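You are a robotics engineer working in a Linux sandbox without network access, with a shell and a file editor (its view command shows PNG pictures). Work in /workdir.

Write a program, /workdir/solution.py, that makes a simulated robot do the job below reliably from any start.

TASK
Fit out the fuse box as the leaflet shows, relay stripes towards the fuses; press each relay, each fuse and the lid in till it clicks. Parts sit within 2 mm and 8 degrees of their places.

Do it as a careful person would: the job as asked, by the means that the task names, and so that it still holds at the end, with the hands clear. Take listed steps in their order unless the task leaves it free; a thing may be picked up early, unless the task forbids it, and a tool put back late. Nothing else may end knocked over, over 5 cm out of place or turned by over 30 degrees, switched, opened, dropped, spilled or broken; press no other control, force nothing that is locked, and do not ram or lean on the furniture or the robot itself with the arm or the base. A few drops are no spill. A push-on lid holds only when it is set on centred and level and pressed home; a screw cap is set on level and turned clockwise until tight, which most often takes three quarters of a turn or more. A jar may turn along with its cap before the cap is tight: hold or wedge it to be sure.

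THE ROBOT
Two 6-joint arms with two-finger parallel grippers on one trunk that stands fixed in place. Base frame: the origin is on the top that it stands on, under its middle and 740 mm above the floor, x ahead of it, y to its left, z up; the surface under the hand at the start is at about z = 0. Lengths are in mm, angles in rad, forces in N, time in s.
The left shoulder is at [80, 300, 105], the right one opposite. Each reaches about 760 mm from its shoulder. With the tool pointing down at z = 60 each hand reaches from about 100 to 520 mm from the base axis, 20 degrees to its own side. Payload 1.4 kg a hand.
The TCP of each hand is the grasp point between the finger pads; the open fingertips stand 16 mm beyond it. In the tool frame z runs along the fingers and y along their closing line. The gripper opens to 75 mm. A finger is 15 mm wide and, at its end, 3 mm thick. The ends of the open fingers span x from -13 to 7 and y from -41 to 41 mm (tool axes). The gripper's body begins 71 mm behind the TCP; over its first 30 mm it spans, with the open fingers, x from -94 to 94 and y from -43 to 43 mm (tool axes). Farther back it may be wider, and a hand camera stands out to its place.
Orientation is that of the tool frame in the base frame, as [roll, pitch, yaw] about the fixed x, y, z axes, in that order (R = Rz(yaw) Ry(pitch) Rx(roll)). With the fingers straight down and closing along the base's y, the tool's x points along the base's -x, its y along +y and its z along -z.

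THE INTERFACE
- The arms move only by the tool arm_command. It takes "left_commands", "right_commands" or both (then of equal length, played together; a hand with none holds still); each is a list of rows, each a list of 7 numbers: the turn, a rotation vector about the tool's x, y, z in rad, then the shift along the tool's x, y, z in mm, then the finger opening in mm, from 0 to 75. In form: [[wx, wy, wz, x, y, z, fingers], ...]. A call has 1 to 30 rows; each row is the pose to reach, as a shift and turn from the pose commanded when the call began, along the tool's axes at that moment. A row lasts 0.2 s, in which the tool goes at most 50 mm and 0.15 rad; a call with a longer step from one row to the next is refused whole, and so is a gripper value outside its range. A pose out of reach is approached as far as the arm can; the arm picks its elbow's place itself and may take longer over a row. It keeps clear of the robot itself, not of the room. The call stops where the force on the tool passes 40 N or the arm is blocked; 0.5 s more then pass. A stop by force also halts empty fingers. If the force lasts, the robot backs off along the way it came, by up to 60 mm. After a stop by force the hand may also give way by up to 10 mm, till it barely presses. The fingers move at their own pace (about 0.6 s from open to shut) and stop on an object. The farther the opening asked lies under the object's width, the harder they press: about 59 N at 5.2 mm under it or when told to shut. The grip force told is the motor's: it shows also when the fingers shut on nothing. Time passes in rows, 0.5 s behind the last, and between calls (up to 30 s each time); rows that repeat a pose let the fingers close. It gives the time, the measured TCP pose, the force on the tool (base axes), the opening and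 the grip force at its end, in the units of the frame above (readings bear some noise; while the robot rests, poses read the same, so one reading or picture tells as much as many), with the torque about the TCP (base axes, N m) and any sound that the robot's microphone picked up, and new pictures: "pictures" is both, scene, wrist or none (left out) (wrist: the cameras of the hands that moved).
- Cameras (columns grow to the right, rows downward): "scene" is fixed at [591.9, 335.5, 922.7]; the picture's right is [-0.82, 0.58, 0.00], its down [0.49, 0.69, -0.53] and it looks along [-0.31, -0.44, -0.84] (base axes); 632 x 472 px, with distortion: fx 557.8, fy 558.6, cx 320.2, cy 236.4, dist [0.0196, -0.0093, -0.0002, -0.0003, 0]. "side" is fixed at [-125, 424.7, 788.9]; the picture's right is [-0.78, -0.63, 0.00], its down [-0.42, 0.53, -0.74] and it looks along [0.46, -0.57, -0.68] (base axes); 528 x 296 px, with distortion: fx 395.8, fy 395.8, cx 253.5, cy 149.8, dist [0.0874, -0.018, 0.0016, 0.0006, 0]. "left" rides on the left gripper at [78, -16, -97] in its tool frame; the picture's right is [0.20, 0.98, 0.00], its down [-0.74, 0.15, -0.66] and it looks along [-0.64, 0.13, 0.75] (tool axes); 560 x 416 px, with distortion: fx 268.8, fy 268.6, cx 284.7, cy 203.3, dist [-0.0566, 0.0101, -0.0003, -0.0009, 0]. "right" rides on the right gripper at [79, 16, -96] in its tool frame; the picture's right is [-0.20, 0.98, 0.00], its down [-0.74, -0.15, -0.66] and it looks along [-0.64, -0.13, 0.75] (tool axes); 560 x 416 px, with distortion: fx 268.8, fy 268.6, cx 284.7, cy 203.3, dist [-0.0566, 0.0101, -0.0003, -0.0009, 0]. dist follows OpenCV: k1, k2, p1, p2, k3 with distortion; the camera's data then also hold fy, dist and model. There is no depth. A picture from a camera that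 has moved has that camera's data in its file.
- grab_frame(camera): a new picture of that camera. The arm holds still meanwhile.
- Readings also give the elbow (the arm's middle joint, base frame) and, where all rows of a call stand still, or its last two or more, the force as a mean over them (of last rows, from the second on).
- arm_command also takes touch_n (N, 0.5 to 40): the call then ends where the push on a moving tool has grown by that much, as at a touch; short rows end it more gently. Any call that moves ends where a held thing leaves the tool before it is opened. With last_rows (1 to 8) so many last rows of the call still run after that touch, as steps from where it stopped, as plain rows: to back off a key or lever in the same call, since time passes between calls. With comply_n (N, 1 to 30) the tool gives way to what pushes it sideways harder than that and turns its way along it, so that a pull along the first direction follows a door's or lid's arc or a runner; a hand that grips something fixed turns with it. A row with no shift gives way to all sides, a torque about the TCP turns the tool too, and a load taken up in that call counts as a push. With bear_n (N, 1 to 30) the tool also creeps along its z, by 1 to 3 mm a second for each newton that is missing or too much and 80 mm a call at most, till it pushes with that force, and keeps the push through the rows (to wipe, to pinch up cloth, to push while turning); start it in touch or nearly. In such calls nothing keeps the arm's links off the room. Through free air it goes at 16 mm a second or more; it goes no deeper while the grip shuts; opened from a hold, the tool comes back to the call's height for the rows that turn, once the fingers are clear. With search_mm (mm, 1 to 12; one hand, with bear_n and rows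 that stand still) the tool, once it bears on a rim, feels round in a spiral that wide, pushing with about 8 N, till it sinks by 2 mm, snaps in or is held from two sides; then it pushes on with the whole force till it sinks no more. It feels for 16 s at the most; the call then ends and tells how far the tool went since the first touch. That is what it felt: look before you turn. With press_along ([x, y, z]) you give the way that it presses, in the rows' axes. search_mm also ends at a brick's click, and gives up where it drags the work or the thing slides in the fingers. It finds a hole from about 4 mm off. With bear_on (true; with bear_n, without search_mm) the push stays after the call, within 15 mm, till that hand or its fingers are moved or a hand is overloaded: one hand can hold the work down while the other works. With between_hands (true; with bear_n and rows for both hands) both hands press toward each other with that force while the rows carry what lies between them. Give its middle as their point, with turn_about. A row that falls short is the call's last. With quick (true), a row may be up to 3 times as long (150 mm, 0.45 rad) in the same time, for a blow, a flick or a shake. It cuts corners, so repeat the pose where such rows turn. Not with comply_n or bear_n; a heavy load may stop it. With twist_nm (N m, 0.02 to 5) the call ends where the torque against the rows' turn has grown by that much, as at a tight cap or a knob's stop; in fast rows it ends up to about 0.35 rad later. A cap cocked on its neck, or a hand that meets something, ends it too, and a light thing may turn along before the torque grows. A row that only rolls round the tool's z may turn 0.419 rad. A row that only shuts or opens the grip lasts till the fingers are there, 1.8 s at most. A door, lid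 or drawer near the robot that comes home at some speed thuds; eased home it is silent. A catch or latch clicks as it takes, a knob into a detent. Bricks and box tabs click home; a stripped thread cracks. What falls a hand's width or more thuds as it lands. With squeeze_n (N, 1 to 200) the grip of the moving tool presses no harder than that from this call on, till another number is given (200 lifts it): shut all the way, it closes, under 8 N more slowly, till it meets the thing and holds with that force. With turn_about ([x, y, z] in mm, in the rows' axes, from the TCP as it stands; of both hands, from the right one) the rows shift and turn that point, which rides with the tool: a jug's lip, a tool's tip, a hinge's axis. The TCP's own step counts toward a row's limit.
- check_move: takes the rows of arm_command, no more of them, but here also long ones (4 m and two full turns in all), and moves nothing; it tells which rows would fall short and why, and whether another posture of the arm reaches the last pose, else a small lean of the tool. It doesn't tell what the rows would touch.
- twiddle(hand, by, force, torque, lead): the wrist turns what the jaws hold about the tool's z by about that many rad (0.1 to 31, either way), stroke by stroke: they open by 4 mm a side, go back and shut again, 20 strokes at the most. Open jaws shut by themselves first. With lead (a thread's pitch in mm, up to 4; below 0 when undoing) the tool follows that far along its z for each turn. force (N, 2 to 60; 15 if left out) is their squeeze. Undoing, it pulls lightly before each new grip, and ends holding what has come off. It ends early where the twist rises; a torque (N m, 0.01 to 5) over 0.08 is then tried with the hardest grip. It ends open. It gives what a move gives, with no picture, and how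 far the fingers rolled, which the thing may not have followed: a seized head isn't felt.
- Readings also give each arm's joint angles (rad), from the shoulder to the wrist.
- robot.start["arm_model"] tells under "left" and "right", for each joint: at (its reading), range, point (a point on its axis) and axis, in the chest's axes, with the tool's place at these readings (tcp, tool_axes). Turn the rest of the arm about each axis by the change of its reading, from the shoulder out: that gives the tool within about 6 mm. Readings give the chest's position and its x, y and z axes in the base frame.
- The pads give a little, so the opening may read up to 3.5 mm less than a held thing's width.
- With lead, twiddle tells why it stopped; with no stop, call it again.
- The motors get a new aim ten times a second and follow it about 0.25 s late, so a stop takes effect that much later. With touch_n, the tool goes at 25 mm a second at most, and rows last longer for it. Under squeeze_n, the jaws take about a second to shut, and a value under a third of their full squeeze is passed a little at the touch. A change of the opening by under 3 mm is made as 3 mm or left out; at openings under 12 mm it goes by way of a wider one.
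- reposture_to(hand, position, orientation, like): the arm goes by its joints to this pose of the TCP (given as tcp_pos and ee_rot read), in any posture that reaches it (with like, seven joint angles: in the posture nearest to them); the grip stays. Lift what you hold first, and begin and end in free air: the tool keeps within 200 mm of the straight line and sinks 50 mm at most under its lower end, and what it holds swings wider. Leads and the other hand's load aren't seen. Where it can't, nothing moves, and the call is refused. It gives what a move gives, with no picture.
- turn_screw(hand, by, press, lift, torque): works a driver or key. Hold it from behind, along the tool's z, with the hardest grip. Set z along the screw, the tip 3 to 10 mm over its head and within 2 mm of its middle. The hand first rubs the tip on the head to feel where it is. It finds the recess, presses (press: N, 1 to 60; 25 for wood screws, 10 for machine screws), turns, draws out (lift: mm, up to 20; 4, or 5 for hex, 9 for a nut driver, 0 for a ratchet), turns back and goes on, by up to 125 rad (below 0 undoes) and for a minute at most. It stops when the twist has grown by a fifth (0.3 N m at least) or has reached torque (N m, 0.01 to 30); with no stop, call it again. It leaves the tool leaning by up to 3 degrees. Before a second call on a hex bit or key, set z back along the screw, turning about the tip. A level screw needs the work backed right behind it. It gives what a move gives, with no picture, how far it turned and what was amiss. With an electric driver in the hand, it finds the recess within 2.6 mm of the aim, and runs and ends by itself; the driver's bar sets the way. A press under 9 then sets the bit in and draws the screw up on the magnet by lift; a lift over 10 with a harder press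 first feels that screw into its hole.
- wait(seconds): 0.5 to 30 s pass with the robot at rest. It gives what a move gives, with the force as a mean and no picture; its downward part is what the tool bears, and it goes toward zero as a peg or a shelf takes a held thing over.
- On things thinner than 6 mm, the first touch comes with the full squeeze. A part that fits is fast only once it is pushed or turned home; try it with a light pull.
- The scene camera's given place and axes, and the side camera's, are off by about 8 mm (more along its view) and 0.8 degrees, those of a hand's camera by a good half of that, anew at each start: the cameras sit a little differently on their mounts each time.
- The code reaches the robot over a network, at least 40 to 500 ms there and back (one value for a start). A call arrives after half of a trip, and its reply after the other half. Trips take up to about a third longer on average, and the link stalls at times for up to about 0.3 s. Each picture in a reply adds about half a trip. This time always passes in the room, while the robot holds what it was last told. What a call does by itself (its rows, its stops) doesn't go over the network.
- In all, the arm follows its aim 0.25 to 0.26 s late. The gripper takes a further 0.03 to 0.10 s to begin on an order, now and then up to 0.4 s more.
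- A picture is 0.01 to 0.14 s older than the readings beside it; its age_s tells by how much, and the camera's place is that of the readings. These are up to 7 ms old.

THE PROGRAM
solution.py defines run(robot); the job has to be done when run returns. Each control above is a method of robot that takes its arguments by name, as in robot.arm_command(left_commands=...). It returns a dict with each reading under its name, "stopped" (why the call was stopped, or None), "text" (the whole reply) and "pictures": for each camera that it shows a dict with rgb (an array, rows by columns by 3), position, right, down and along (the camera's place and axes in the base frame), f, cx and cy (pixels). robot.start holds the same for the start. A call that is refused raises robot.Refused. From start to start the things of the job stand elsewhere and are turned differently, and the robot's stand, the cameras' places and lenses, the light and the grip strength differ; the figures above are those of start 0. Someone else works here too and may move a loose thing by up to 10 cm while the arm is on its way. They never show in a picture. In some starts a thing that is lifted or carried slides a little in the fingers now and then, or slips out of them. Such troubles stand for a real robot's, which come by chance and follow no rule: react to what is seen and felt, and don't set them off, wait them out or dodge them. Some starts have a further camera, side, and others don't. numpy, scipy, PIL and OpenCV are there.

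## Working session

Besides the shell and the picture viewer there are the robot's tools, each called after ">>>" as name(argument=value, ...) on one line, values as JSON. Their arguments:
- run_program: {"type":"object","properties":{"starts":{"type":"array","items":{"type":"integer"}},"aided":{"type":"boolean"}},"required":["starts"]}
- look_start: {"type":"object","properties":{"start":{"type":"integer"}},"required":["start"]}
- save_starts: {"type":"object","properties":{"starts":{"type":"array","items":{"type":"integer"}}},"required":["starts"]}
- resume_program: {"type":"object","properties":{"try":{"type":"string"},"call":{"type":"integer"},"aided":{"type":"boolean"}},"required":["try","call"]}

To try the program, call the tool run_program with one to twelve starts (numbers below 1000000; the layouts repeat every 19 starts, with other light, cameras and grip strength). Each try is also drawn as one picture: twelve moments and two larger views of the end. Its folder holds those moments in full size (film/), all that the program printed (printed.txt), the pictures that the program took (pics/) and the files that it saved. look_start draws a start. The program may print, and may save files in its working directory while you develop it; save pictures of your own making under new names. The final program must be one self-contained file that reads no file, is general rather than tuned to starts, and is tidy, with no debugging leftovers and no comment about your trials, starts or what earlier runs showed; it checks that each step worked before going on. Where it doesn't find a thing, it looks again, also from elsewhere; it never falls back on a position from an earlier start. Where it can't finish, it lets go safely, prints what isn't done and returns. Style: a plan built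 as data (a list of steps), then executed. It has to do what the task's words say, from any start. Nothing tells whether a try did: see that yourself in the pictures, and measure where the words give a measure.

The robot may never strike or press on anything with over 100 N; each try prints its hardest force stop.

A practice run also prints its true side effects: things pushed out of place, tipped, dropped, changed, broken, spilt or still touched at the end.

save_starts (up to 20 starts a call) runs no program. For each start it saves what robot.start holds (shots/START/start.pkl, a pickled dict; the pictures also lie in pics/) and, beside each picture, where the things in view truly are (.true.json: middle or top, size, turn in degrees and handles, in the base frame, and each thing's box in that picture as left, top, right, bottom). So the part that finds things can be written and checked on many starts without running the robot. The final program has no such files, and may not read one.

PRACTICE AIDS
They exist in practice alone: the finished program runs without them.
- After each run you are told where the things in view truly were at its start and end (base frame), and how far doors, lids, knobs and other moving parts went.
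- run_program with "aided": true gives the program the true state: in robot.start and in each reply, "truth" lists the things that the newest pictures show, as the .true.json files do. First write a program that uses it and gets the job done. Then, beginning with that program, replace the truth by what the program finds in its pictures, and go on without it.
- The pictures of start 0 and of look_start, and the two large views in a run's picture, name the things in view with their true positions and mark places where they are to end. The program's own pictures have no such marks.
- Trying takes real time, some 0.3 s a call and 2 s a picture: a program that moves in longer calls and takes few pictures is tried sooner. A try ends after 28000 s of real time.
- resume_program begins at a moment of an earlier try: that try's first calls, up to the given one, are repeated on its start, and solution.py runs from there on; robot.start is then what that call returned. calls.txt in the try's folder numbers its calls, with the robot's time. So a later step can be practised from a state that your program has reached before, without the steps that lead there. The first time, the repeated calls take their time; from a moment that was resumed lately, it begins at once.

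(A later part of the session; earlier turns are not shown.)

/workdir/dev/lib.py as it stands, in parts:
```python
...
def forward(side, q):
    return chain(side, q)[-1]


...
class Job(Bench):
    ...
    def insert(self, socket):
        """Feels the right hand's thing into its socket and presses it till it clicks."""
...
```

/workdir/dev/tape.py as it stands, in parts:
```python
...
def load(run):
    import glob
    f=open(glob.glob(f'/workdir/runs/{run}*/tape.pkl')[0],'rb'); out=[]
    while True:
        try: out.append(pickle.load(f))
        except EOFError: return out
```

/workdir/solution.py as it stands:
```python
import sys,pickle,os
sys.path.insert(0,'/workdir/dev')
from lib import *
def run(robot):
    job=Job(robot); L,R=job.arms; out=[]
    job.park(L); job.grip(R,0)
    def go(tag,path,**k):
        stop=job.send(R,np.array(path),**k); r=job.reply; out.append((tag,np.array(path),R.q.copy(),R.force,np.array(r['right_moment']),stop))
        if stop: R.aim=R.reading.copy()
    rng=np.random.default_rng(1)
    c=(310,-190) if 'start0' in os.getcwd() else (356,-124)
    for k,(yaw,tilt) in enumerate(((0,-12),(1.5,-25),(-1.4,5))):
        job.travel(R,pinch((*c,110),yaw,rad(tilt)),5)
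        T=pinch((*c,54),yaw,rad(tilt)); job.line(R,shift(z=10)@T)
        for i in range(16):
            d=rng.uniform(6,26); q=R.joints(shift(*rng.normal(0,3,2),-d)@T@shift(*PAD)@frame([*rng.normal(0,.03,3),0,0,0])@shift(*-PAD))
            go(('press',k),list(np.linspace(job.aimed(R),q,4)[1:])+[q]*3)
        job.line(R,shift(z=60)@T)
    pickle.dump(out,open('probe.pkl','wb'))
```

```bash
cd /workdir; cat src/c_sight.py; cat dev/wrap.py dev/sol_wrap.py dev/lg.sh dev/build.sh dev/ed.py
```

```text
# ---------------------------------------------------------------- pictures

WOOD = np.array([0.14, 0.32])  # redness and warmth of the table


class Picture:
    """A picture, its lens and the camera's frame in the room."""

    def __init__(self, data, pose=None):
        self.rgb = np.asarray(data["rgb"])
        self.focal = np.array([data["f"], data.get("fy", data["f"])])
        self.centre = np.array([data["cx"], data["cy"]])
        self.dist = np.array(data.get("dist", [0] * 5), float)
        if pose is None:
            u, _, v = np.linalg.svd(np.c_[data["right"], data["down"], data["along"]])
            pose = shift(*data["position"])
            pose[:3, :3] = u @ v
        self.pose = pose
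        self.solids = []  # the robot's, in the camera's frame
        self.cast = np.zeros(2)

    def sees(self, points, thing=None):
        """Which points are in the picture and not behind the robot."""
        local = place(inv(self.pose) if thing is None else inv(self.pose) @ thing, points)
        return (local[:, 2] > 30) & self.inside(self.project(local)) & ~shaded(local, self.solids)

    def free(self):
        """1 where the picture doesn't show the robot."""
        height, width = self.rgb.shape[:2]
        rows, columns = grid(np.arange(1.5, height, 4), np.arange(1.5, width, 4))
        far = 2000 * self.rays(np.c_[columns, rows]) @ self.pose[:3, :3]
        mask = (~shaded(far, self.solids)).reshape(len(np.unique(rows)), -1).astype(np.float32)
        mask = cv2.resize(cv2.erode(mask, np.ones((3, 3))), (width, height), interpolation=cv2.INTER_NEAREST)
        mask[[0, -1]] = mask[:, [0, -1]] = 0
        return mask

    def raw_tones(self):
        """Redness, warmth and lightness of each pixel, all logarithmic."""
        mix = np.float32([[1, 0.5, 1 / 3], [-1, 0.5, 1 / 3], [0, -1, 1 / 3]])
        return np.log(blur(self.rgb.astype(np.float32), 0.7) + 12) @ mix

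    def wood(self):
        """The tones of the table in this picture."""
        tones = self.raw_tones[::3, ::3][self.free[::3, ::3] > 0]
        wooden = (abs(tones - [0.22, 0.45, 5]) < [0.22, 0.35, 1.1]).all(1)
        return np.median(tones[wooden], 0) if wooden.sum() > 200 else np.array([*WOOD + self.cast, 4.8])

    def tones(self):
        """The tones without the camera's cast, lightness counted from the table's."""
        return self.raw_tones - np.float32([*self.cast, self.wood[2]])

    def project(self, local):
        """Pixels of points that are given in the camera's frame."""
        depth = np.maximum(local[..., 2], 1.0)
        x, y = local[..., 0] / depth, local[..., 1] / depth
        r = np.minimum(x * x + y * y, 3)
        k1, k2, p1, p2, k3 = self.dist
        g = 1 + r * (k1 + r * (k2 + r * k3))
        bent = np.stack([x * g + 2 * p1 * x * y + p2 * (r + 2 * x * x),
                         y * g + p1 * (r + 2 * y * y) + 2 * p2 * x * y], -1)
        return bent * self.focal + self.centre

    def pixels(self, points, thing=None):
        """Pixels of points of the room, or of a thing with the given frame."""
        seen = inv(self.pose)
        return self.project(place(seen if thing is None else seen @ thing, points))

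    def rays(self, pixels):
        lens = np.array([[self.focal[0], 0, self.centre[0]], [0, self.focal[1], self.centre[1]], [0, 0, 1]])
        flat = cv2.undistortPoints(np.array(pixels, float).reshape(-1, 1, 2), lens, self.dist).reshape(-1, 2)
        return np.c_[flat, np.ones(len(flat))] @ self.pose[:3, :3].T

    def at_height(self, pixels, z):
        rays = self.rays(pixels)
        return self.pose[:3, 3] + rays * (z - self.pose[2, 3]) / np.minimum(rays[:, 2:], -1e-3)

    def inside(self, pixels, rim=3):
        size = np.array(self.rgb.shape[1::-1])
        return ((pixels > rim) & (pixels < size - 1 - rim)).all(-1)

    def flatten(self, image, plane, half, step):
        """The image as it lies on the xy plane of a frame: rows along y, columns along x."""
        x, y = np.meshgrid(*(np.arange(step / 2 - h, h, step) for h in half))
        return sample(image, self.pixels(np.stack([x, y, 0 * x], -1).reshape(-1, 3), plane).reshape(*x.shape, 2))

    def across(self, thing, points, ways):
        """Pixels of points on a thing's lines, and the lines' normals in the picture."""
        at = self.pixels(points, thing)
        along = self.pixels(points + 0.3 * ways, thing) - at
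        along /= np.linalg.norm(along, axis=-1, keepdims=True) + 1e-9
        return at, np.stack([along[..., 1], -along[..., 0]], -1)


def solid(points):
    """The planes that enclose the points, as rows of an outward normal and an offset."""
    return np.unique(ConvexHull(points).equations.round(5), axis=0)


def shaded(points, solids):
    """Which points a solid hides from the origin."""
    out = np.zeros(len(points), bool)
    for planes in solids:
        slopes = points @ planes[:, :3].T + 1e-9
        cuts = -planes[:, 3] / slopes
        out |= np.where(slopes < 0, cuts, 0).max(1, initial=0) < np.where(slopes > 0, cuts, 1).min(1, initial=1)
    return out


def sample(image, pixels, how=cv2.INTER_LINEAR):
    pixels = np.clip(pixels, -1e4, 1e4).astype(np.float32)
    return cv2.remap(image, pixels[..., 0], pixels[..., 1], how, borderMode=cv2.BORDER_REPLICATE)


def blur(image, sigma):
    return cv2.GaussianBlur(image, (0, 0), sigma)


def profiles(image, at, normals, reach):
    """Values across lines, four to the pixel, out to `reach` pixels on both sides."""
    steps = np.arange(-reach, reach + 0.01, 0.25)
    return sample(image, at[:, None] + normals[:, None] * steps[:, None], cv2.INTER_CUBIC)


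def peaks(response):
    """Offset from the middle, in pixels, and height of the peak of each profile."""
    rows = np.arange(len(response))
    k = np.clip(response.argmax(1), 2, response.shape[1] - 3)
    a, b, c = (response[rows, k + d] for d in (-2, 0, 2))
    fine = np.clip((a - c) / np.minimum(a - 2 * b + c, -1e-6), -2, 2)
    return (k + fine - (response.shape[1] - 1) / 2) / 4, b


def edge_loss(count):
    """A loss that forgives strays among the first `count` misses only."""
    def loss(z):
        rho = np.array([z, np.ones_like(z), np.zeros_like(z)])
        grown = 1 + z[:count]
        rho[:, :count] = np.log(grown), 1 / grown, -1 / grown ** 2
        return rho
    return loss


# --------------------------------------------------------- the print of the box

def print_lines():
    points, ways = [], []
    for kind, (a, b) in OUTLINE.items():
        for socket in SOCKETS[kind]:
            lines = [((s * a, t * (b - 2.5), 0), (0, 1, 0)) for s in (-1, 1) for t in np.linspace(-1, 1, 12)]
            lines += [((t * (a - 2.5), b, 0), (1, 0, 0)) for t in np.linspace(-1, 1, round(a * 0.75))]
            points += [spot(socket, point) for point, _ in lines]
            ways += [way for _, way in lines]
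    return np.array(points), np.array(ways, float)


def drawing(half, step, shapes):
    """Rectangles (x, y, half width, half height, value), laid out as Picture.flatten does."""
    image = np.zeros((round(half[1] * 8), round(half[0] * 8)), np.float32)
    for x, y, a, b, value in shapes:
        rows, columns = ([round(4 * (c + h + s * r)) for s in (-1, 1)]
                         for c, h, r in ((y, half[1], b), (x, half[0], a)))
        image[slice(*rows), slice(*columns)] = value
    return cv2.resize(image, None, fx=0.25 / step, fy=0.25 / step, interpolation=cv2.INTER_AREA)


def print_shapes():
    shapes = []
    for kind, (a, b) in OUTLINE.items():
        for socket in SOCKETS[kind]:
            x, y = socket[:2, 3]
            shapes += [(x, y, a + 0.6, b + 0.6, 1), (x, y, a - 0.6, b - 0.6, 0)]
            shapes.append((x, y - 21, 5, 3, 0.5) if kind == "fuse" else (x, y - 18.7, 11, 1.2, 1))
    return shapes


PRINT_POINTS, PRINT_WAYS = print_lines()
PRINT_HALF = np.array([128, 56])


def track_print(picture, box, usable, reaches=(3, 1.5, 1.5), spread=(1, 1, 1, 99, 99, 99)):
    """Fits the box's frame to the white lines; gives it, the lines' count and their weight."""
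    grey, x = blur(picture.rgb.astype(np.float32).mean(2), 0.6), np.zeros(6)
    for reach in reaches:
        at, normals = picture.across(box @ frame(x), PRINT_POINTS, PRINT_WAYS)
        cut = profiles(grey, at, normals, reach + 2)
        _, heights = peaks(cut[:, 8:-8] - np.maximum(cut[:, :-16], cut[:, 16:]))
        found = usable & picture.inside(at) & (heights > 10)
        if found.sum() < 30:
            return box, 0, None
        offsets, _ = peaks(2 * cut[:, 8:-8] - cut[:, :-16] - cut[:, 16:])
        points, normals, goal = PRINT_POINTS[found], normals[found], (at + normals * offsets[:, None])[found]
        fit = least_squares(lambda x: np.r_[((picture.pixels(points, box @ frame(x)) - goal) * normals).sum(1), 0.6 * x / spread],
                            x, loss=edge_loss(len(goal)), f_scale=reach / 5, x_scale=[0.01] * 3 + [1] * 3, max_nfev=15)
        x = fit.x
    return box @ frame(x), int((abs(fit.fun[:-6]) < 0.5).sum()), fit.jac.T @ fit.jac / 0.5 ** 2


def seek_print(picture, box, usable, play):
    """As track_print, for a box that may be `play` mm from where it is thought to be."""
    light = np.log(picture.rgb.astype(np.float32).min(2) + 25)
    pattern = drawing(PRINT_HALF, 1, print_shapes())
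    pattern = blur(pattern, 1.5) - blur(pattern, 4)
    matches = []
    for yaw, z in zip(*grid(rad(np.arange(-play // 8, play // 8 + 1) * 1.5), np.arange(-(play // 16), play // 16 + 1) * 9)):
        plane = box @ planar(0, 0, yaw, z)
        flat = picture.flatten(light, plane, PRINT_HALF + play, 1)
        score = cv2.matchTemplate(np.clip(blur(flat, 1) - blur(flat, 3), -0.1, 0.15), pattern, cv2.TM_CCORR)
        _, best, _, (x, y) = cv2.minMaxLoc(score)
        matches.append((best, plane @ shift(x - play, y - play)))
    matches.sort(key=lambda match: -match[0])
    fits = [track_print(picture, plane, usable, (5, 3, 1.5)) for _, plane in matches[:4]]
    box = max(fits, key=lambda fit: fit[1])[0]
    slips = [x for x in (0, -31, 31, -62, 62) if abs(x) < 1.5 * play]
    return max((track_print(picture, box @ shift(x), usable) for x in slips), key=lambda fit: fit[1])


# ------------------------------------------------- the hand in its own camera

MOUNTS = {"left": frame([*rad([-34.35, -27.97, 74.71]), 78.1, -16.2, -96.25]),
          "right": frame([*rad([-29.5, -36.25, 96.8]), 78.1, 16.2, -96.25])}
TIP = 16.0  # the fingertips' distance beyond the TCP
PAD = np.array([-0.5, 0, TIP - 4])  # where the fingers hold, on the tool


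def finger_lines(opening):
    """Points on the outline of both fingers as the hand's camera sees them, and its direction."""
    corners = [(-37, 1.4, -18), (-20.2, 0.1, 0), (-6, 0, TIP), (5, 0, TIP), (5, 2.8, TIP), (5, 7.63, -10.8), (5, 16.55, -32)]
    spans = [(0.05, 0.95, 6), (0.05, 0.85, 6), (0.3, 0.7, 3), (0.35, 0.65, 4), (0.12, 0.85, 8), (0.15, 1, 8)]
    points, ways = [], []
    for side in (-1, 1):
        line = (np.array(corners) + [0, opening / 2, 0]) * [1, side, 1]
        for a, b, span in zip(line, line[1:], spans):
            points += [a + (b - a) * t for t in np.linspace(*span)]
            ways += [side * (b - a) / np.linalg.norm(b - a)] * span[2]
    return np.array(points), np.array(ways)


def fit_mount(pictures, mount, opening):
    """The camera's true frame on the tool, from the outline of the fingers; also the share that fits."""
    points, ways = finger_lines(opening)
    warm = blur(np.median([p.rgb.astype(np.float32) @ np.float32([1, 0.3, -0.3]) for p in pictures], 0), 0.6)
    view = copy.copy(pictures[0])
    view.pose = mount
    _, normals = view.across(None, points, ways)
    slips = np.stack(grid(np.arange(-11, 11.1, 0.75), np.arange(-11, 11.1, 0.75), np.arange(-14, 14.1, 2)), -1)
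    at = view.project(place(inv(mount), points) - slips[:, None])
    soft = blur(warm, 1.2)
    rise = sample(soft, at + normals) - sample(soft, at - normals)
    x = np.r_[0, 0, 0, slips[np.clip(rise, 0, 16).sum(1).argmax()]]
    spread = np.array([0.005, 0.005, 0.005, 3, 3, 5])
    for reach in (4, 2, 1.5):
        view.pose = mount @ frame(x)
        at, normals = view.across(None, points, ways)
        cut = profiles(warm, at, normals, reach + 1.5)
        offsets, heights = peaks(cut[:, 8:] - cut[:, :-8])
        goal = at + normals * offsets[:, None]

        def misses(x):
            seen = view.project(place(inv(mount @ frame(x)), points))
            return np.r_[((seen - goal) * normals).sum(1) * (heights > 8), 0.15 * x / spread]

        fit = least_squares(misses, x, loss="soft_l1", f_scale=reach / 6, x_scale="jac")
        x = fit.x
    return mount @ frame(x), np.mean((abs(fit.fun[:-6]) < 0.4) & (heights > 8))
"""Runs the built program with logging, overlays and resumable states (dev only)."""
import os, sys, time, pickle, traceback, functools, json, re
import numpy as np, cv2
import lib
from lib import *
np.set_printoptions(precision=1, suppress=True, linewidth=200)
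class Tape:
    def __init__(s,robot,n=0,keep=True):
        s.robot=robot; s.start=robot.start; s.Refused=robot.Refused; s.n=n; s.f=open('tape.pkl','wb'); s.truth=robot.start.get('truth'); s.t=robot.start['time']; s.last=robot.start; s.keep=keep
    def __getattr__(s,name):
        def call(**kw):
            s.n+=1
            r=getattr(s.robot,name)(**kw); s.last=r; s.t=r.get('time',s.t)
            pickle.dump((s.n,name,kw,{k:v for k,v in r.items() if k!='pictures'}),s.f); s.f.flush()
            if r.get('truth'): s.truth=r['truth']
            if r.get('stopped') or r.get('heard'): log('   !!',name,'stopped:',r.get('stopped'),'heard:',r.get('heard'))
            for k in r:
                if 'out of reach' in k: log('   !!',k,r[k])
            if name=='check_move' and 'short' in r['text']: log('   !! check',r['text'][-130:])
            return r
        return call
G=dict(depth=0,tape=None,f=None,job=None)
def log(*a):
    t=G['tape']; print('%4d %6.1f %s'%(t.n,t.t,'  '*G['depth']),*a,file=G['f'],flush=True)
lib.log=log
def d6(T):
    x=six(T); return np.r_[np.degrees(x[:3]),x[3:]]
def show(v):
    if isinstance(v,Arm): return v.name
    if isinstance(v,Thing): return '<%s %s z%s fit%.2f>'%(v.colour,v.middle,np.round(v.T[:3,2],1),v.fit)
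    if isinstance(v,Grip): return '<grip %s w%.0f o%.0f ready%d s%.1f>'%(v.arm.name,v.width,v.opening,v.ready,v.score)
    if isinstance(v,Picture): return 'pic'
    if isinstance(v,np.ndarray): return str(d6(v)) if v.shape==(4,4) else str(v) if v.size<10 else 'arr'
    if isinstance(v,(list,tuple)): return '('+' '.join(map(show,v))+')' if len(v)<7 else 'list%d'%len(v)
    if isinstance(v,float): return '%.2f'%v
    return str(v)[:60]
def traced(name,f):
    @functools.wraps(f)
    def g(s,*a,**k):
        log(name,*map(show,a)); G['depth']+=1; c=time.process_time()
        try:
            r=f(s,*a,**k)
            if r is not None: log('->',show(r))
            return r
        except Trouble as e:
            if not getattr(e,'told',0): log('TROUBLE',e); e.told=1
            raise
        finally: G['depth']-=1
    return g
def draw(p,kind,T,size=150,z=2,before=None):
    c=p.pixels([[0,0,8]],T)[0]; im=cv2.resize(cv2.getRectSubPix(p.rgb,(size,size),tuple(map(float,c))),None,fx=z,fy=z,interpolation=cv2.INTER_CUBIC)
    f=lambda u:tuple(((u-c+size/2)*z-.5).round().astype(int))
    for F,col in ((before,(0,255,255)),(T,(255,0,255))):
        if F is None: continue
        at,n,sh=SHAPES[kind].outline(p,F)
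        for u in at[(sh>0)]: cv2.circle(im,f(u),1 if F is T else 0,col,-1)
    return im
def keep(tag,im,text=''):
    cv2.putText(im,'%d %s %s'%(G['tape'].n,tag,text),(2,12),0,.42,(255,255,0),1)
    cv2.imwrite('o/%04d_%s.jpg'%(G['tape'].n,tag),im[...,::-1],[1,92])
def true_near(colour,point):
    T=[t for t in (G['tape'].truth or []) if colour in t['name'] or (colour=='black' and 'lid' in t['name'])]
    if not T: return ''
    t=min(T,key=lambda t:np.linalg.norm(np.array(t['centre'])-point)); return 'true %s %s'%(t['name'],np.array(t['centre']))
def patch():
    held,offered,picture,follow=lib.locate_held,lib.locate_offered,Rig.picture,Job.follow
    def locate_held(p,thing,tool,play):
        T,s=held(p,thing,tool,play); pads=shift(*PAD)
        log('held',thing.colour,'play',play,'moved',d6(inv(pads)@T@inv(thing.T)@pads),'share %.2f'%s,'at',spot(tool@T,SHAPES[thing.kind].middle),true_near(thing.colour,tool[:3,3]))
        keep('held%d'%play,draw(p,thing.kind,tool@T,before=tool@thing.T),'%.2f'%s); dump('held',(p,thing.colour,thing.T,tool)); return T,s
    def locate_offered(p,thing,T0):
        T,s=offered(p,thing,T0); log('offered moved',d6(inv(T0)@T),'share %.2f'%s,stripe_scores(p,T).round(2).tolist() if thing.kind=='relay' else '')
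        keep('offer',draw(p,thing.kind,T,before=T0),'%.2f'%s); dump('offer',(p,thing.colour,T0)); return T,s
    def pic(s,arm):
        p=picture(s,arm); G['pic']=p; return p
    def fol(s,arm,thing):
        T0=thing.T
        try: follow(s,arm,thing)
        finally:
            log('follow moved',d6(inv(T0)@thing.T),show(thing),true_near(thing.colour,thing.middle)); keep('follow',draw(G['pic'],thing.kind,thing.T,before=T0)); dump('follow',(G['pic'],thing.colour,T0))
    send,sight,insert=Rig.send,Job.sight,Job.insert
    def snd(s,arm,path,**k):
        r=send(s,arm,path,**k)
        if G.get('seat') is not None and arm.load is not None:
            S=inv(G['seat']@shift(z=STROKE[arm.load.kind])); a=d6(S@arm.tool@arm.load.T)
            log('at',a[3:],'deg',a[:3],'cmd',(S@arm.links(path[-1])[-1]@arm.load.T)[:3,3],'rows',len(path),'F',arm.force,k.get('bear_n',''))
        return r
    def sgt(s,arm,socket):
        G['seat']=None; G['seat']=r=sight(s,arm,socket); dump('sight',(G['pic'],s.box,socket,arm.load.colour,arm.load.T,arm.tool)); return r
    def ins(s,socket):
        try: return insert(s,socket)
        finally: G['seat']=None
    Rig.send,Job.sight,Job.insert=snd,sgt,ins
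    lib.locate_held,lib.locate_offered,Rig.picture,Job.follow=locate_held,locate_offered,pic,fol
    for name in TRACE:
        if hasattr(Job,name): setattr(Job,name,traced(name,getattr(Job,name)))
TRACE='face survey fit_camera calibrate view_box find_box look_around look_again take_stock inspect pick_out shut pick lay_down fetch in_the_way offer hand_over sight hover insert press let_go fit close withdraw recover park'.split()
def bare(p):
    q=copy.copy(p); q.__dict__={k:v for k,v in p.__dict__.items() if k not in('free','raw_tones','tones','wood','arm')}; q.hand=getattr(getattr(p,'arm',None),'name',None); return q
def dump(tag,data):
    pickle.dump(tuple(bare(x) if isinstance(x,Picture) else [bare(y) for y in x] if isinstance(x,list) and x and isinstance(x[0],Picture) else x for x in data),open('d/%04d_%s.pkl'%(G['tape'].n,tag),'wb'))
lib.dump=dump
def key(r): return '/workdir/states/%.2f_%.1f_%.1f.pkl'%(r['time'],r['left_tcp_pos'][0],r['right_tcp_pos'][1])
def save(job,k):
    t=job.robot
    if 'time' not in t.last: job.note(t.wait(seconds=0.5))
    job.robot=None; reply=job.reply; job.reply=None
    pickle.dump((k,t.n,job),open(key(t.last),'wb')); pickle.dump((k,t.n,job),open('d/%04d_state%d.pkl'%(t.n,k),'wb')); job.robot=t; job.reply=reply
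def main(robot,until=99,tries=None,only=None):
    os.makedirs('o',exist_ok=True); os.makedirs('d',exist_ok=True); G['f']=open('log.txt','w'); patch()
    if robot.start['time']>0:
        k0,n,job=pickle.load(open(key(robot.start),'rb')); G['tape']=job.robot=Tape(robot,n); job.note(robot.start)
        for a in job.arms: a.__dict__.setdefault('barred',[])
        for p in job.parts+[job.lid]+job.seated:
            if p is not None: p.__dict__.setdefault('striped',p.kind!='relay')
        for part in job.seated: part.T=min(SOCKETS[part.kind],key=lambda S:gap(S,part.T)[0]) if part.kind!='lid' else part.T
    else:
        k0=0; G['tape']=Tape(robot); job=Job(G['tape'])
    if tries: lib.TRIES=tries
    try:
        for k,(name,step,arguments) in list(enumerate(PLAN))[k0:until]:
            if only and k and k not in only: continue
            if k: save(job,k)
            log('=== STEP',k,name)
            if not attempt(job,name,getattr(Job,step.__name__),arguments): print('GAVE UP at',k,name,'call',G['tape'].n); break
            if k==0:
                for p in job.parts+[job.lid]: log('part',show(p))
        else:
            k+=1; save(job,k); print('reached',k,'call',G['tape'].n,'t %.0f cpu %.0f'%(G['tape'].t,time.process_time()))
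    except Exception:
        print(traceback.format_exc()[-1500:])
import sys
sys.path.insert(0,'/workdir/dev')
import wrap
def run(robot): wrap.main(robot,tries=3)
#!/bin/bash
# lg.sh run [from] [to]: the log without the dull lines
cat /workdir/runs/$1*/log.txt | awk -v a=${2:-0} -v b=${3:-99999} '$1>=a && $1<=b' | grep -v -E ' (park|face) (left|right)| pick_out | fetch | fit ' | sed -E 's/ +/ /g'
#!/bin/bash
cd /workdir; cat src/[a-z]_*.py > dev/lib.py; python3 -m pyflakes dev/lib.py 2>/dev/null; python3 -c "import sys; sys.path.insert(0,'dev'); import lib"
def sub(f,a,b,n=1):
    f='/workdir/'+(f if '/' in f else 'src/'+f); s=open(f).read(); assert s.count(a)>=1,(f,a); open(f,'w').write(s.replace(a,b) if n==0 else s.replace(a,b,n))
def between(f,a,b,new):
    f='/workdir/'+(f if '/' in f else 'src/'+f); s=open(f).read(); i=s.index(a); j=s.index(b,i+1) if b else len(s); open(f,'w').write(s[:i]+new+s[j:])
```

```bash
cd /workdir; cp dev/sol_wrap.py solution.py; dev/lg.sh 025_start0 | grep -n -E "STEP|insert| at \[|snap|pop|TROUBLE" | cut -c1-170 | head -60; cat runs/025_start0/calls.txt | sed -n 95,125p | cut -c1-200
```

```text
1: 0 0.0 === STEP 0 find the things
43: 57 135.1 TROUBLE no place to look from
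58: 66 162.7 === STEP 1 relay 1, grey
65: 79 184.6 held grey play 3 moved [-0. 0.1 0.1 -0.1 -0. -0. ] share 0.71 at [385.4 121.2 83.4] true grey relay [385. 123. 78.]
73: 99 220.2 held grey play 3 moved [ 0.1 -0.1 0.8 0.1 0. 0.1] share 0.74 at [245.1 286.1 68.2] true grey relay [247. 281. 69.]
76: 103 228.9 held grey play 3 moved [ 0.5 -0.1 0.4 -0.5 -0.1 0.6] share 0.83 at [385.9 194.1 70.1] true grey relay [385. 197. 68.]
80: 115 248.7 held grey play 3 moved [-0.2 0.7 -0.1 -1.3 -0.3 -0.4] share 0.92 at [386.4 194.1 69.2] true grey relay [385. 197. 67.]
81: 115 248.7 insert [ 0. 0. 0. -93. 30. 0.]
84: 117 252.7 held grey play 3 moved [ 0.2 -0.2 -0.2 0. -0.1 0.2] share 0.85 at [340.4 -96.9 113.4] true grey relay [338. -97. 109.]
87: 118 254.9 at [ 0.7 -1.8 5.7] deg [-0.2 0. -0. ] cmd [0.7 0.5 7. ] rows 3 F [0.5 1.3 1. ] 
89: 119 254.9 held grey play 3 moved [-0.1 -0.4 0.3 -0.3 0.2 0.3] share 0.92 at [339.9 -97.6 79.8] true grey relay [337. -98. 76.]
91: 120 256.7 at [ 0.2 -1.4 4.4] deg [0.2 0.3 0.1] cmd [0.2 0.1 4. ] rows 1 F [1.1 0.9 0.4] 
92: 121 257.9 at [ 0.8 -0.8 3.5] deg [ 0.1 0.2 -0.1] cmd [0.8 1.6 3.8] rows 1 F [-3. -3.2 -2.1] 
93: 122 259.0 at [ 0.7 -0.4 2.5] deg [-0. -0. -0.] cmd [-1. 1.2 4.1] rows 1 F [-2.2 -1.1 -1. ] 
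94: 123 260.6 at [-0.2 0.4 -2. ] deg [ 0.3 0.2 -0.1] cmd [-0.6 1.5 -6. ] rows 4 F [0.1 0.6 3.1] 
95: 124 265.1 at [-0.7 2. -4.2] deg [ 0.1 0.1 -0.1] cmd [-1.4 3.7 -5.5] rows 18 F [-1.4 -1.4 0.3] 
96: 125 266.2 at [-0.6 1.9 -4.2] deg [ 0.1 0.1 -0.1] cmd [-0.8 1.4 -6. ] rows 1 F [0.5 1.1 1.6] 
98: 126 268.7 !! arm_command stopped: None heard: snap
99: 126 268.7 at [ -0.3 1.9 -14.3] deg [1.5 1.1 0.1] cmd [-0.4 1.6 -6. ] rows 8 F [-1.4 -0.5 18.8] 25.0
103: 129 273.0 === STEP 2 relay 2, white
110: 144 299.9 held white play 3 moved [ 0.2 0.1 -0.2 -0.1 -0. -0.1] share 0.90 at [385.2 56.4 84. ] true white relay [386. 58. 79.]
118: 163 334.7 held white play 3 moved [ 0.3 0.5 0.1 -0.6 0.3 0.7] share 0.83 at [247. 280.5 67.1] true white relay [248. 275. 68.]
121: 167 343.5 held white play 3 moved [ 0.2 0.2 0.2 -0.2 -0.3 0.1] share 0.78 at [312.9 238.2 69.5] true white relay [312. 243. 68.]
125: 178 363.8 held white play 3 moved [-0.4 0.4 0.2 -0.2 0.1 0. ] share 0.78 at [312.5 240.3 69.2] true white relay [312. 243. 68.]
126: 178 363.8 insert [ 0. 0. 0. -31. 30. 0.]
129: 180 368.5 held white play 3 moved [-0.1 0.4 0.1 -0.5 0. 0.6] share 0.97 at [ 342.5 -155.1 113.3] true white relay [ 340. -156. 109.]
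132: 181 370.7 at [-1.8 0.3 6. ] deg [-0.1 0.1 -0.2] cmd [ 0. -0. 7.] rows 3 F [4.7 1.9 1.8] 
134: 182 370.7 held white play 3 moved [ 0.3 0.7 -0.3 0.3 0. -0.3] share 0.97 at [ 340.1 -156.6 80.2] true white relay [ 338. -158. 76.]
136: 183 372.4 at [-0.9 -0.6 0.5] deg [-0.8 -0. 0.1] cmd [-0.4 -0.2 4. ] rows 1 F [-3.9 -0.4 -1.8] 
137: 184 373.5 at [-0.4 -0.3 1.5] deg [-0.6 0. -0. ] cmd [1.2 0.5 6.1] rows 1 F [ 0.6 0.7 -1.1] 
138: 185 374.6 at [-0.2 -0.6 2.7] deg [-0.6 0. -0. ] cmd [1. 0.3 7.6] rows 1 F [-0.9 0. -0.6] 
139: 186 376.5 at [-1.3 1.2 -1.7] deg [-0.2 0.3 0.2] cmd [ 0.6 0.1 -6. ] rows 5 F [-0.7 0.7 5.3] 
140: 187 381.0 at [-0.9 1.7 -1.6] deg [0.4 0.5 0.1] cmd [ 0.5 2.6 -5.2] rows 18 F [-2.1 -0.5 2.6] 
141: 188 382.2 at [-0.8 1.7 -1.5] deg [0.5 0.5 0.1] cmd [ 0.9 0.2 -6. ] rows 1 F [ 0.9 -0.4 3.7] 
142: 189 386.6 at [-0.5 4. -1.7] deg [0.7 0.9 0.1] cmd [ 3.4 3.7 -5.2] rows 18 F [-2.4 -0.5 1.8] 
143: 190 388.1 at [-2.5 2.8 -1.5] deg [0.7 0.9 0.4] cmd [ 0.1 -0.1 -6. ] rows 3 F [ 0. -0.1 3.5] 
144: 191 393.8 at [-3.4 3.4 -1.3] deg [1.4 0.2 0.1] cmd [-2.5 -3.8 -5.2] rows 24 F [2.4 0.4 3.1] 
145: 192 395.4 at [-1.1 5.2 -1.5] deg [ 1.3 0.4 -0.1] cmd [ 1.7 0.6 -6. ] rows 3 F [-0.8 1.1 4.6] 
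147: 193 397.8 at [-0.9 4.3 -2.9] deg [3.1 1.4 0.2] cmd [ 1.8 0.7 -6. ] rows 8 F [-5.5 -1.8 22.8] 25.0
149: 194 399.3 at [-1.2 5. -1.6] deg [1.8 0.7 0.2] cmd [-0.7 4.4 20.1] rows 3 F [-4.4 -1.1 6.4] 
150: 195 400.8 at [0.4 2.3 5.8] deg [ 0. -0.1 0.2] cmd [-1.1 4.2 41.7] rows 3 F [-2.1 1.2 -3.9] 
151: 196 402.1 at [ 0.2 2.6 17.6] deg [-0.1 -0.2 0.1] cmd [-1.4 4. 55.7] rows 2 F [-0.9 -1.1 -1.5] 
152: 197 403.7 at [ 0.1 -0.5 -3.1] deg [-0.9 -0.4 0. ] cmd [-0.8 -0.4 7. ] rows 4 F [-2. -2.5 16.2] 
154: 198 403.7 held white play 3 moved [ 0. 0.4 -0.1 0.1 0.1 -0.3] share 0.96 at [ 339.7 -158.2 71.4] true white relay [ 339. -160. 69.]
156: 199 405.5 at [ 0.7 -0.6 -1.5] deg [-0.8 -0.4 -0.1] cmd [-0.4 -0.2 4. ] rows 1 F [-3. -1.4 20.5] 
157: 200 406.6 at [ 0.6 -0.8 -1.3] deg [-0.8 -0.4 0. ] cmd [-1. -0.2 7.2] rows 1 F [-2.4 -1.1 16.3] 
158: 201 407.7 at [ 1.3 -0.4 -1.1] deg [-0.8 -0.4 -0.1] cmd [-1. 0.1 10.4] rows 1 F [-3. -2. 13.5] 
159: 202 409.9 at [ 0.6 -0.9 -2.6] deg [-0.3 -0.2 0.1] cmd [-1.6 -0.2 -6. ] rows 6 F [-5.1 -2.5 24. ] 
160: 203 414.3 !! arm_command stopped: None heard: snap
161: 203 414.3 at [ 0.3 1.3 -12.4] deg [-0.7 -0.7 0.2] cmd [-0.6 3. -6.1] rows 18 F [-4. -1.9 20.8] 
162: 204 415.8 at [ 0.4 1.2 -12.2] deg [-0.5 -0.5 0.1] cmd [-1.6 -0.2 -6. ] rows 2 F [-2.3 -0.1 18.7] 
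164: 205 418.2 at [ 0.7 1.1 -13.3] deg [ 0.1 -0.2 0.2] cmd [-1. 0.1 -6. ] rows 8 F [-4. -2.3 23. ] 25.0
166: 206 419.7 at [ 0.8 1.1 -11.6] deg [-0.7 -0.7 0.1] cmd [1.1 1.3 9.7] rows 3 F [-3.4 -1.5 8.8] 
167: 207 421.2 at [ 0.7 1.9 -10. ] deg [-2.2 -1.3 0. ] cmd [ 1.8 1.5 31. ] rows 3 F [-0.3 -0.8 -5.2] 
168: 208 422.5 !! arm_command stopped: None heard: pop
169: 208 422.5 at [1.3 1.4 9.3] deg [-3. -1.5 -0.4] cmd [ 2. 1.6 50.5] rows 2 F [ 0.2 1.1 -2.4] 
170: 209 424.3 !! arm_command stopped: None heard: snap
171: 209 424.3 at [ -0.1 0.9 -11.8] deg [-1. -0.6 -0.3] cmd [-0.5 -0.3 7. ] rows 4 F [-0.5 -1.4 14. ] 
173: 210 424.3 held white play 3 moved [ 1. -0.9 -0. 1.8 0.3 -1.5] share 0.87 at [ 338.9 -156.9 61.4] true white relay [ 340. -159. 58.]
175: 211 426.0 at [ 1.6 0.2 -11.8] deg [-0.3 -0.8 -0.6] cmd [1.1 0.5 4. ] rows 1 F [-4.5 0.5 14.7] 
95 214.7 s arm_command
96 216.8 s arm_command
97 218.1 s arm_command
98 220.2 s arm_command
99 220.6 s grab_frame
100 222.1 s arm_command
101 223.0 s check_move
102 228.9 s arm_command
103 229.4 s grab_frame
104 230.0 s check_move
105 234.9 s arm_command
106 236.2 s arm_command
107 236.5 s grab_frame
108 238.9 s arm_command
109 239.9 s arm_command
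110 241.2 s arm_command
111 242.4 s arm_command
112 244.2 s arm_command
113 244.6 s check_move
114 248.7 s arm_command
115 249.1 s grab_frame
116 252.7 s arm_command
117 253.1 s grab_frame
118 254.9 s arm_command
119 255.3 s grab_frame
120 256.7 s arm_command
121 257.9 s arm_command
122 259.0 s arm_command
123 260.6 s arm_command
124 265.1 s arm_command
125 266.2 s arm_command
```

```bash
cd /workdir; ls runs/026_start0 runs/027_start0 | head -30; cat runs/026_start0/solution.py 2>/dev/null | head -60; head -c 1500 runs/026_start0/printed.txt
```

```text
runs/026_start0:
calls.txt
film
film.png
pics
printed.txt
probe.pkl
solution.py

runs/027_start0:
calls.txt
film
film.png
pics
printed.txt
probe.pkl
solution.py
import sys,pickle
sys.path.insert(0,'/workdir/dev')
from lib import *
def run(robot):
    job=Job(robot); L,R=job.arms; out=[]
    job.park(L)
    def go(tag,path):
        job.send(R,np.array(path)); r=job.reply; out.append((tag,np.array(path),R.q.copy(),R.force,np.array(r['right_moment']),r['time']))
    rng=np.random.default_rng(1)
    for k,(p,yaw) in enumerate((((340,-150,140),0),((250,0,140),1.9))):
        job.travel(R,pinch(p,yaw,rad(-20))); q0=job.aimed(R)
        for d in np.r_[0:10,10:-10:-1,-10:1]: go(('stair',k),[q0+rad(0.08)*d*np.array([1,1,1,2,3,3])])
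        for i in range(14):
            go(('jump',k),[q0+rad(1.2)*rng.normal(size=6)]); go(('back',k),[q0])
            if i<4: go(('rest',k),[q0]*10)
        for amp in (.2,.4,.8):
          for i in range(6):
            go(('jump',k),[q0+rad(1.2)*rng.normal(size=6)])
            go(('dither',k,amp),[q0+rad(amp)*np.array([1,1,1,1.5,1.5,1.5])*(-1)**j*(1-j/14) for j in range(15)])
    pickle.dump(out,open('probe.pkl','wb'))
```

```bash
cd /workdir; cat > /tmp/p.py <<'E'
import sys,pickle; sys.path.insert(0,'dev')
from lib import *
np.set_printoptions(precision=2,suppress=True,linewidth=200)
for s in (0,1):
    out=pickle.load(open(f'runs/026_start{s}/probe.pkl','rb'))
    for k in (0,1):
        for amp in (.2,.4,.8):
            e=np.array([np.degrees(o[2]-o[1][-1]) for o in out if o[0]==('dither',k,amp)])
            p=np.array([(forward(1,o[2])-forward(1,o[1][-1]))[:3,3] for o in out if o[0]==('dither',k,amp)])
            print(s,k,amp,'q mean',e.mean(0),'sd',e.std(0),'p',p.mean(0),p.std(0))
E
python3 /tmp/p.py
```

```text
0 0 0.2 q mean [ 0.    0.06  0.03 -0.04 -0.06 -0.01] sd [0.07 0.05 0.08 0.08 0.1  0.08] p [-0.01  0.18 -0.47] [0.24 0.2  0.25]
0 0 0.4 q mean [ 0.    0.02  0.09 -0.05  0.07  0.13] sd [0.09 0.08 0.16 0.13 0.12 0.12] p [-0.01 -0.12 -0.51] [0.32 0.16 0.73]
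0 0 0.8 q mean [-0.02  0.05  0.13 -0.15  0.05  0.03] sd [0.13 0.03 0.16 0.13 0.1  0.08] p [ 0.27 -0.12 -0.79] [0.49 0.5  0.65]
0 1 0.2 q mean [-0.02 -0.07  0.15 -0.07  0.06  0.04] sd [0.04 0.04 0.16 0.13 0.09 0.11] p [ 0.06 -0.43 -0.31] [0.14 0.35 0.57]
0 1 0.4 q mean [-0.04 -0.09  0.28 -0.18  0.    0.05] sd [0.06 0.08 0.21 0.24 0.09 0.08] p [-0.04 -0.43 -0.76] [0.17 0.37 0.72]
0 1 0.8 q mean [-0.   -0.12  0.22 -0.15  0.05  0.05] sd [0.04 0.16 0.14 0.12 0.06 0.12] p [-0.06 -0.33 -0.29] [0.17 0.37 0.58]
1 0 0.2 q mean [ 0.01  0.11 -0.02  0.07 -0.06 -0.07] sd [0.08 0.12 0.16 0.14 0.06 0.07] p [-0.23  0.08 -0.51] [0.27 0.35 0.28]
1 0 0.4 q mean [ 0.04  0.03  0.09 -0.05 -0.04 -0.11] sd [0.06 0.11 0.16 0.16 0.12 0.09] p [-0.28  0.15 -0.57] [0.43 0.33 0.54]
1 0 0.8 q mean [ 0.1  -0.05  0.14 -0.04  0.07 -0.02] sd [0.1  0.1  0.11 0.12 0.1  0.14] p [-0.53  0.08 -0.42] [0.36 0.25 0.48]
1 1 0.2 q mean [-0.02 -0.01  0.06  0.05 -0.04 -0.03] sd [0.06 0.06 0.1  0.1  0.11 0.05] p [-0.26 -0.35 -0.27] [0.21 0.3  0.21]
1 1 0.4 q mean [ 0.07 -0.03  0.08 -0.04  0.16  0.1 ] sd [0.03 0.04 0.14 0.13 0.08 0.14] p [-0.16 -0.16 -0.27] [0.23 0.16 0.69]
1 1 0.8 q mean [ 0.03 -0.05  0.22 -0.13  0.06 -0.04] sd [0.08 0.16 0.18 0.14 0.08 0.15] p [-0.14 -0.25 -0.74] [0.26 0.73 0.56]
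```

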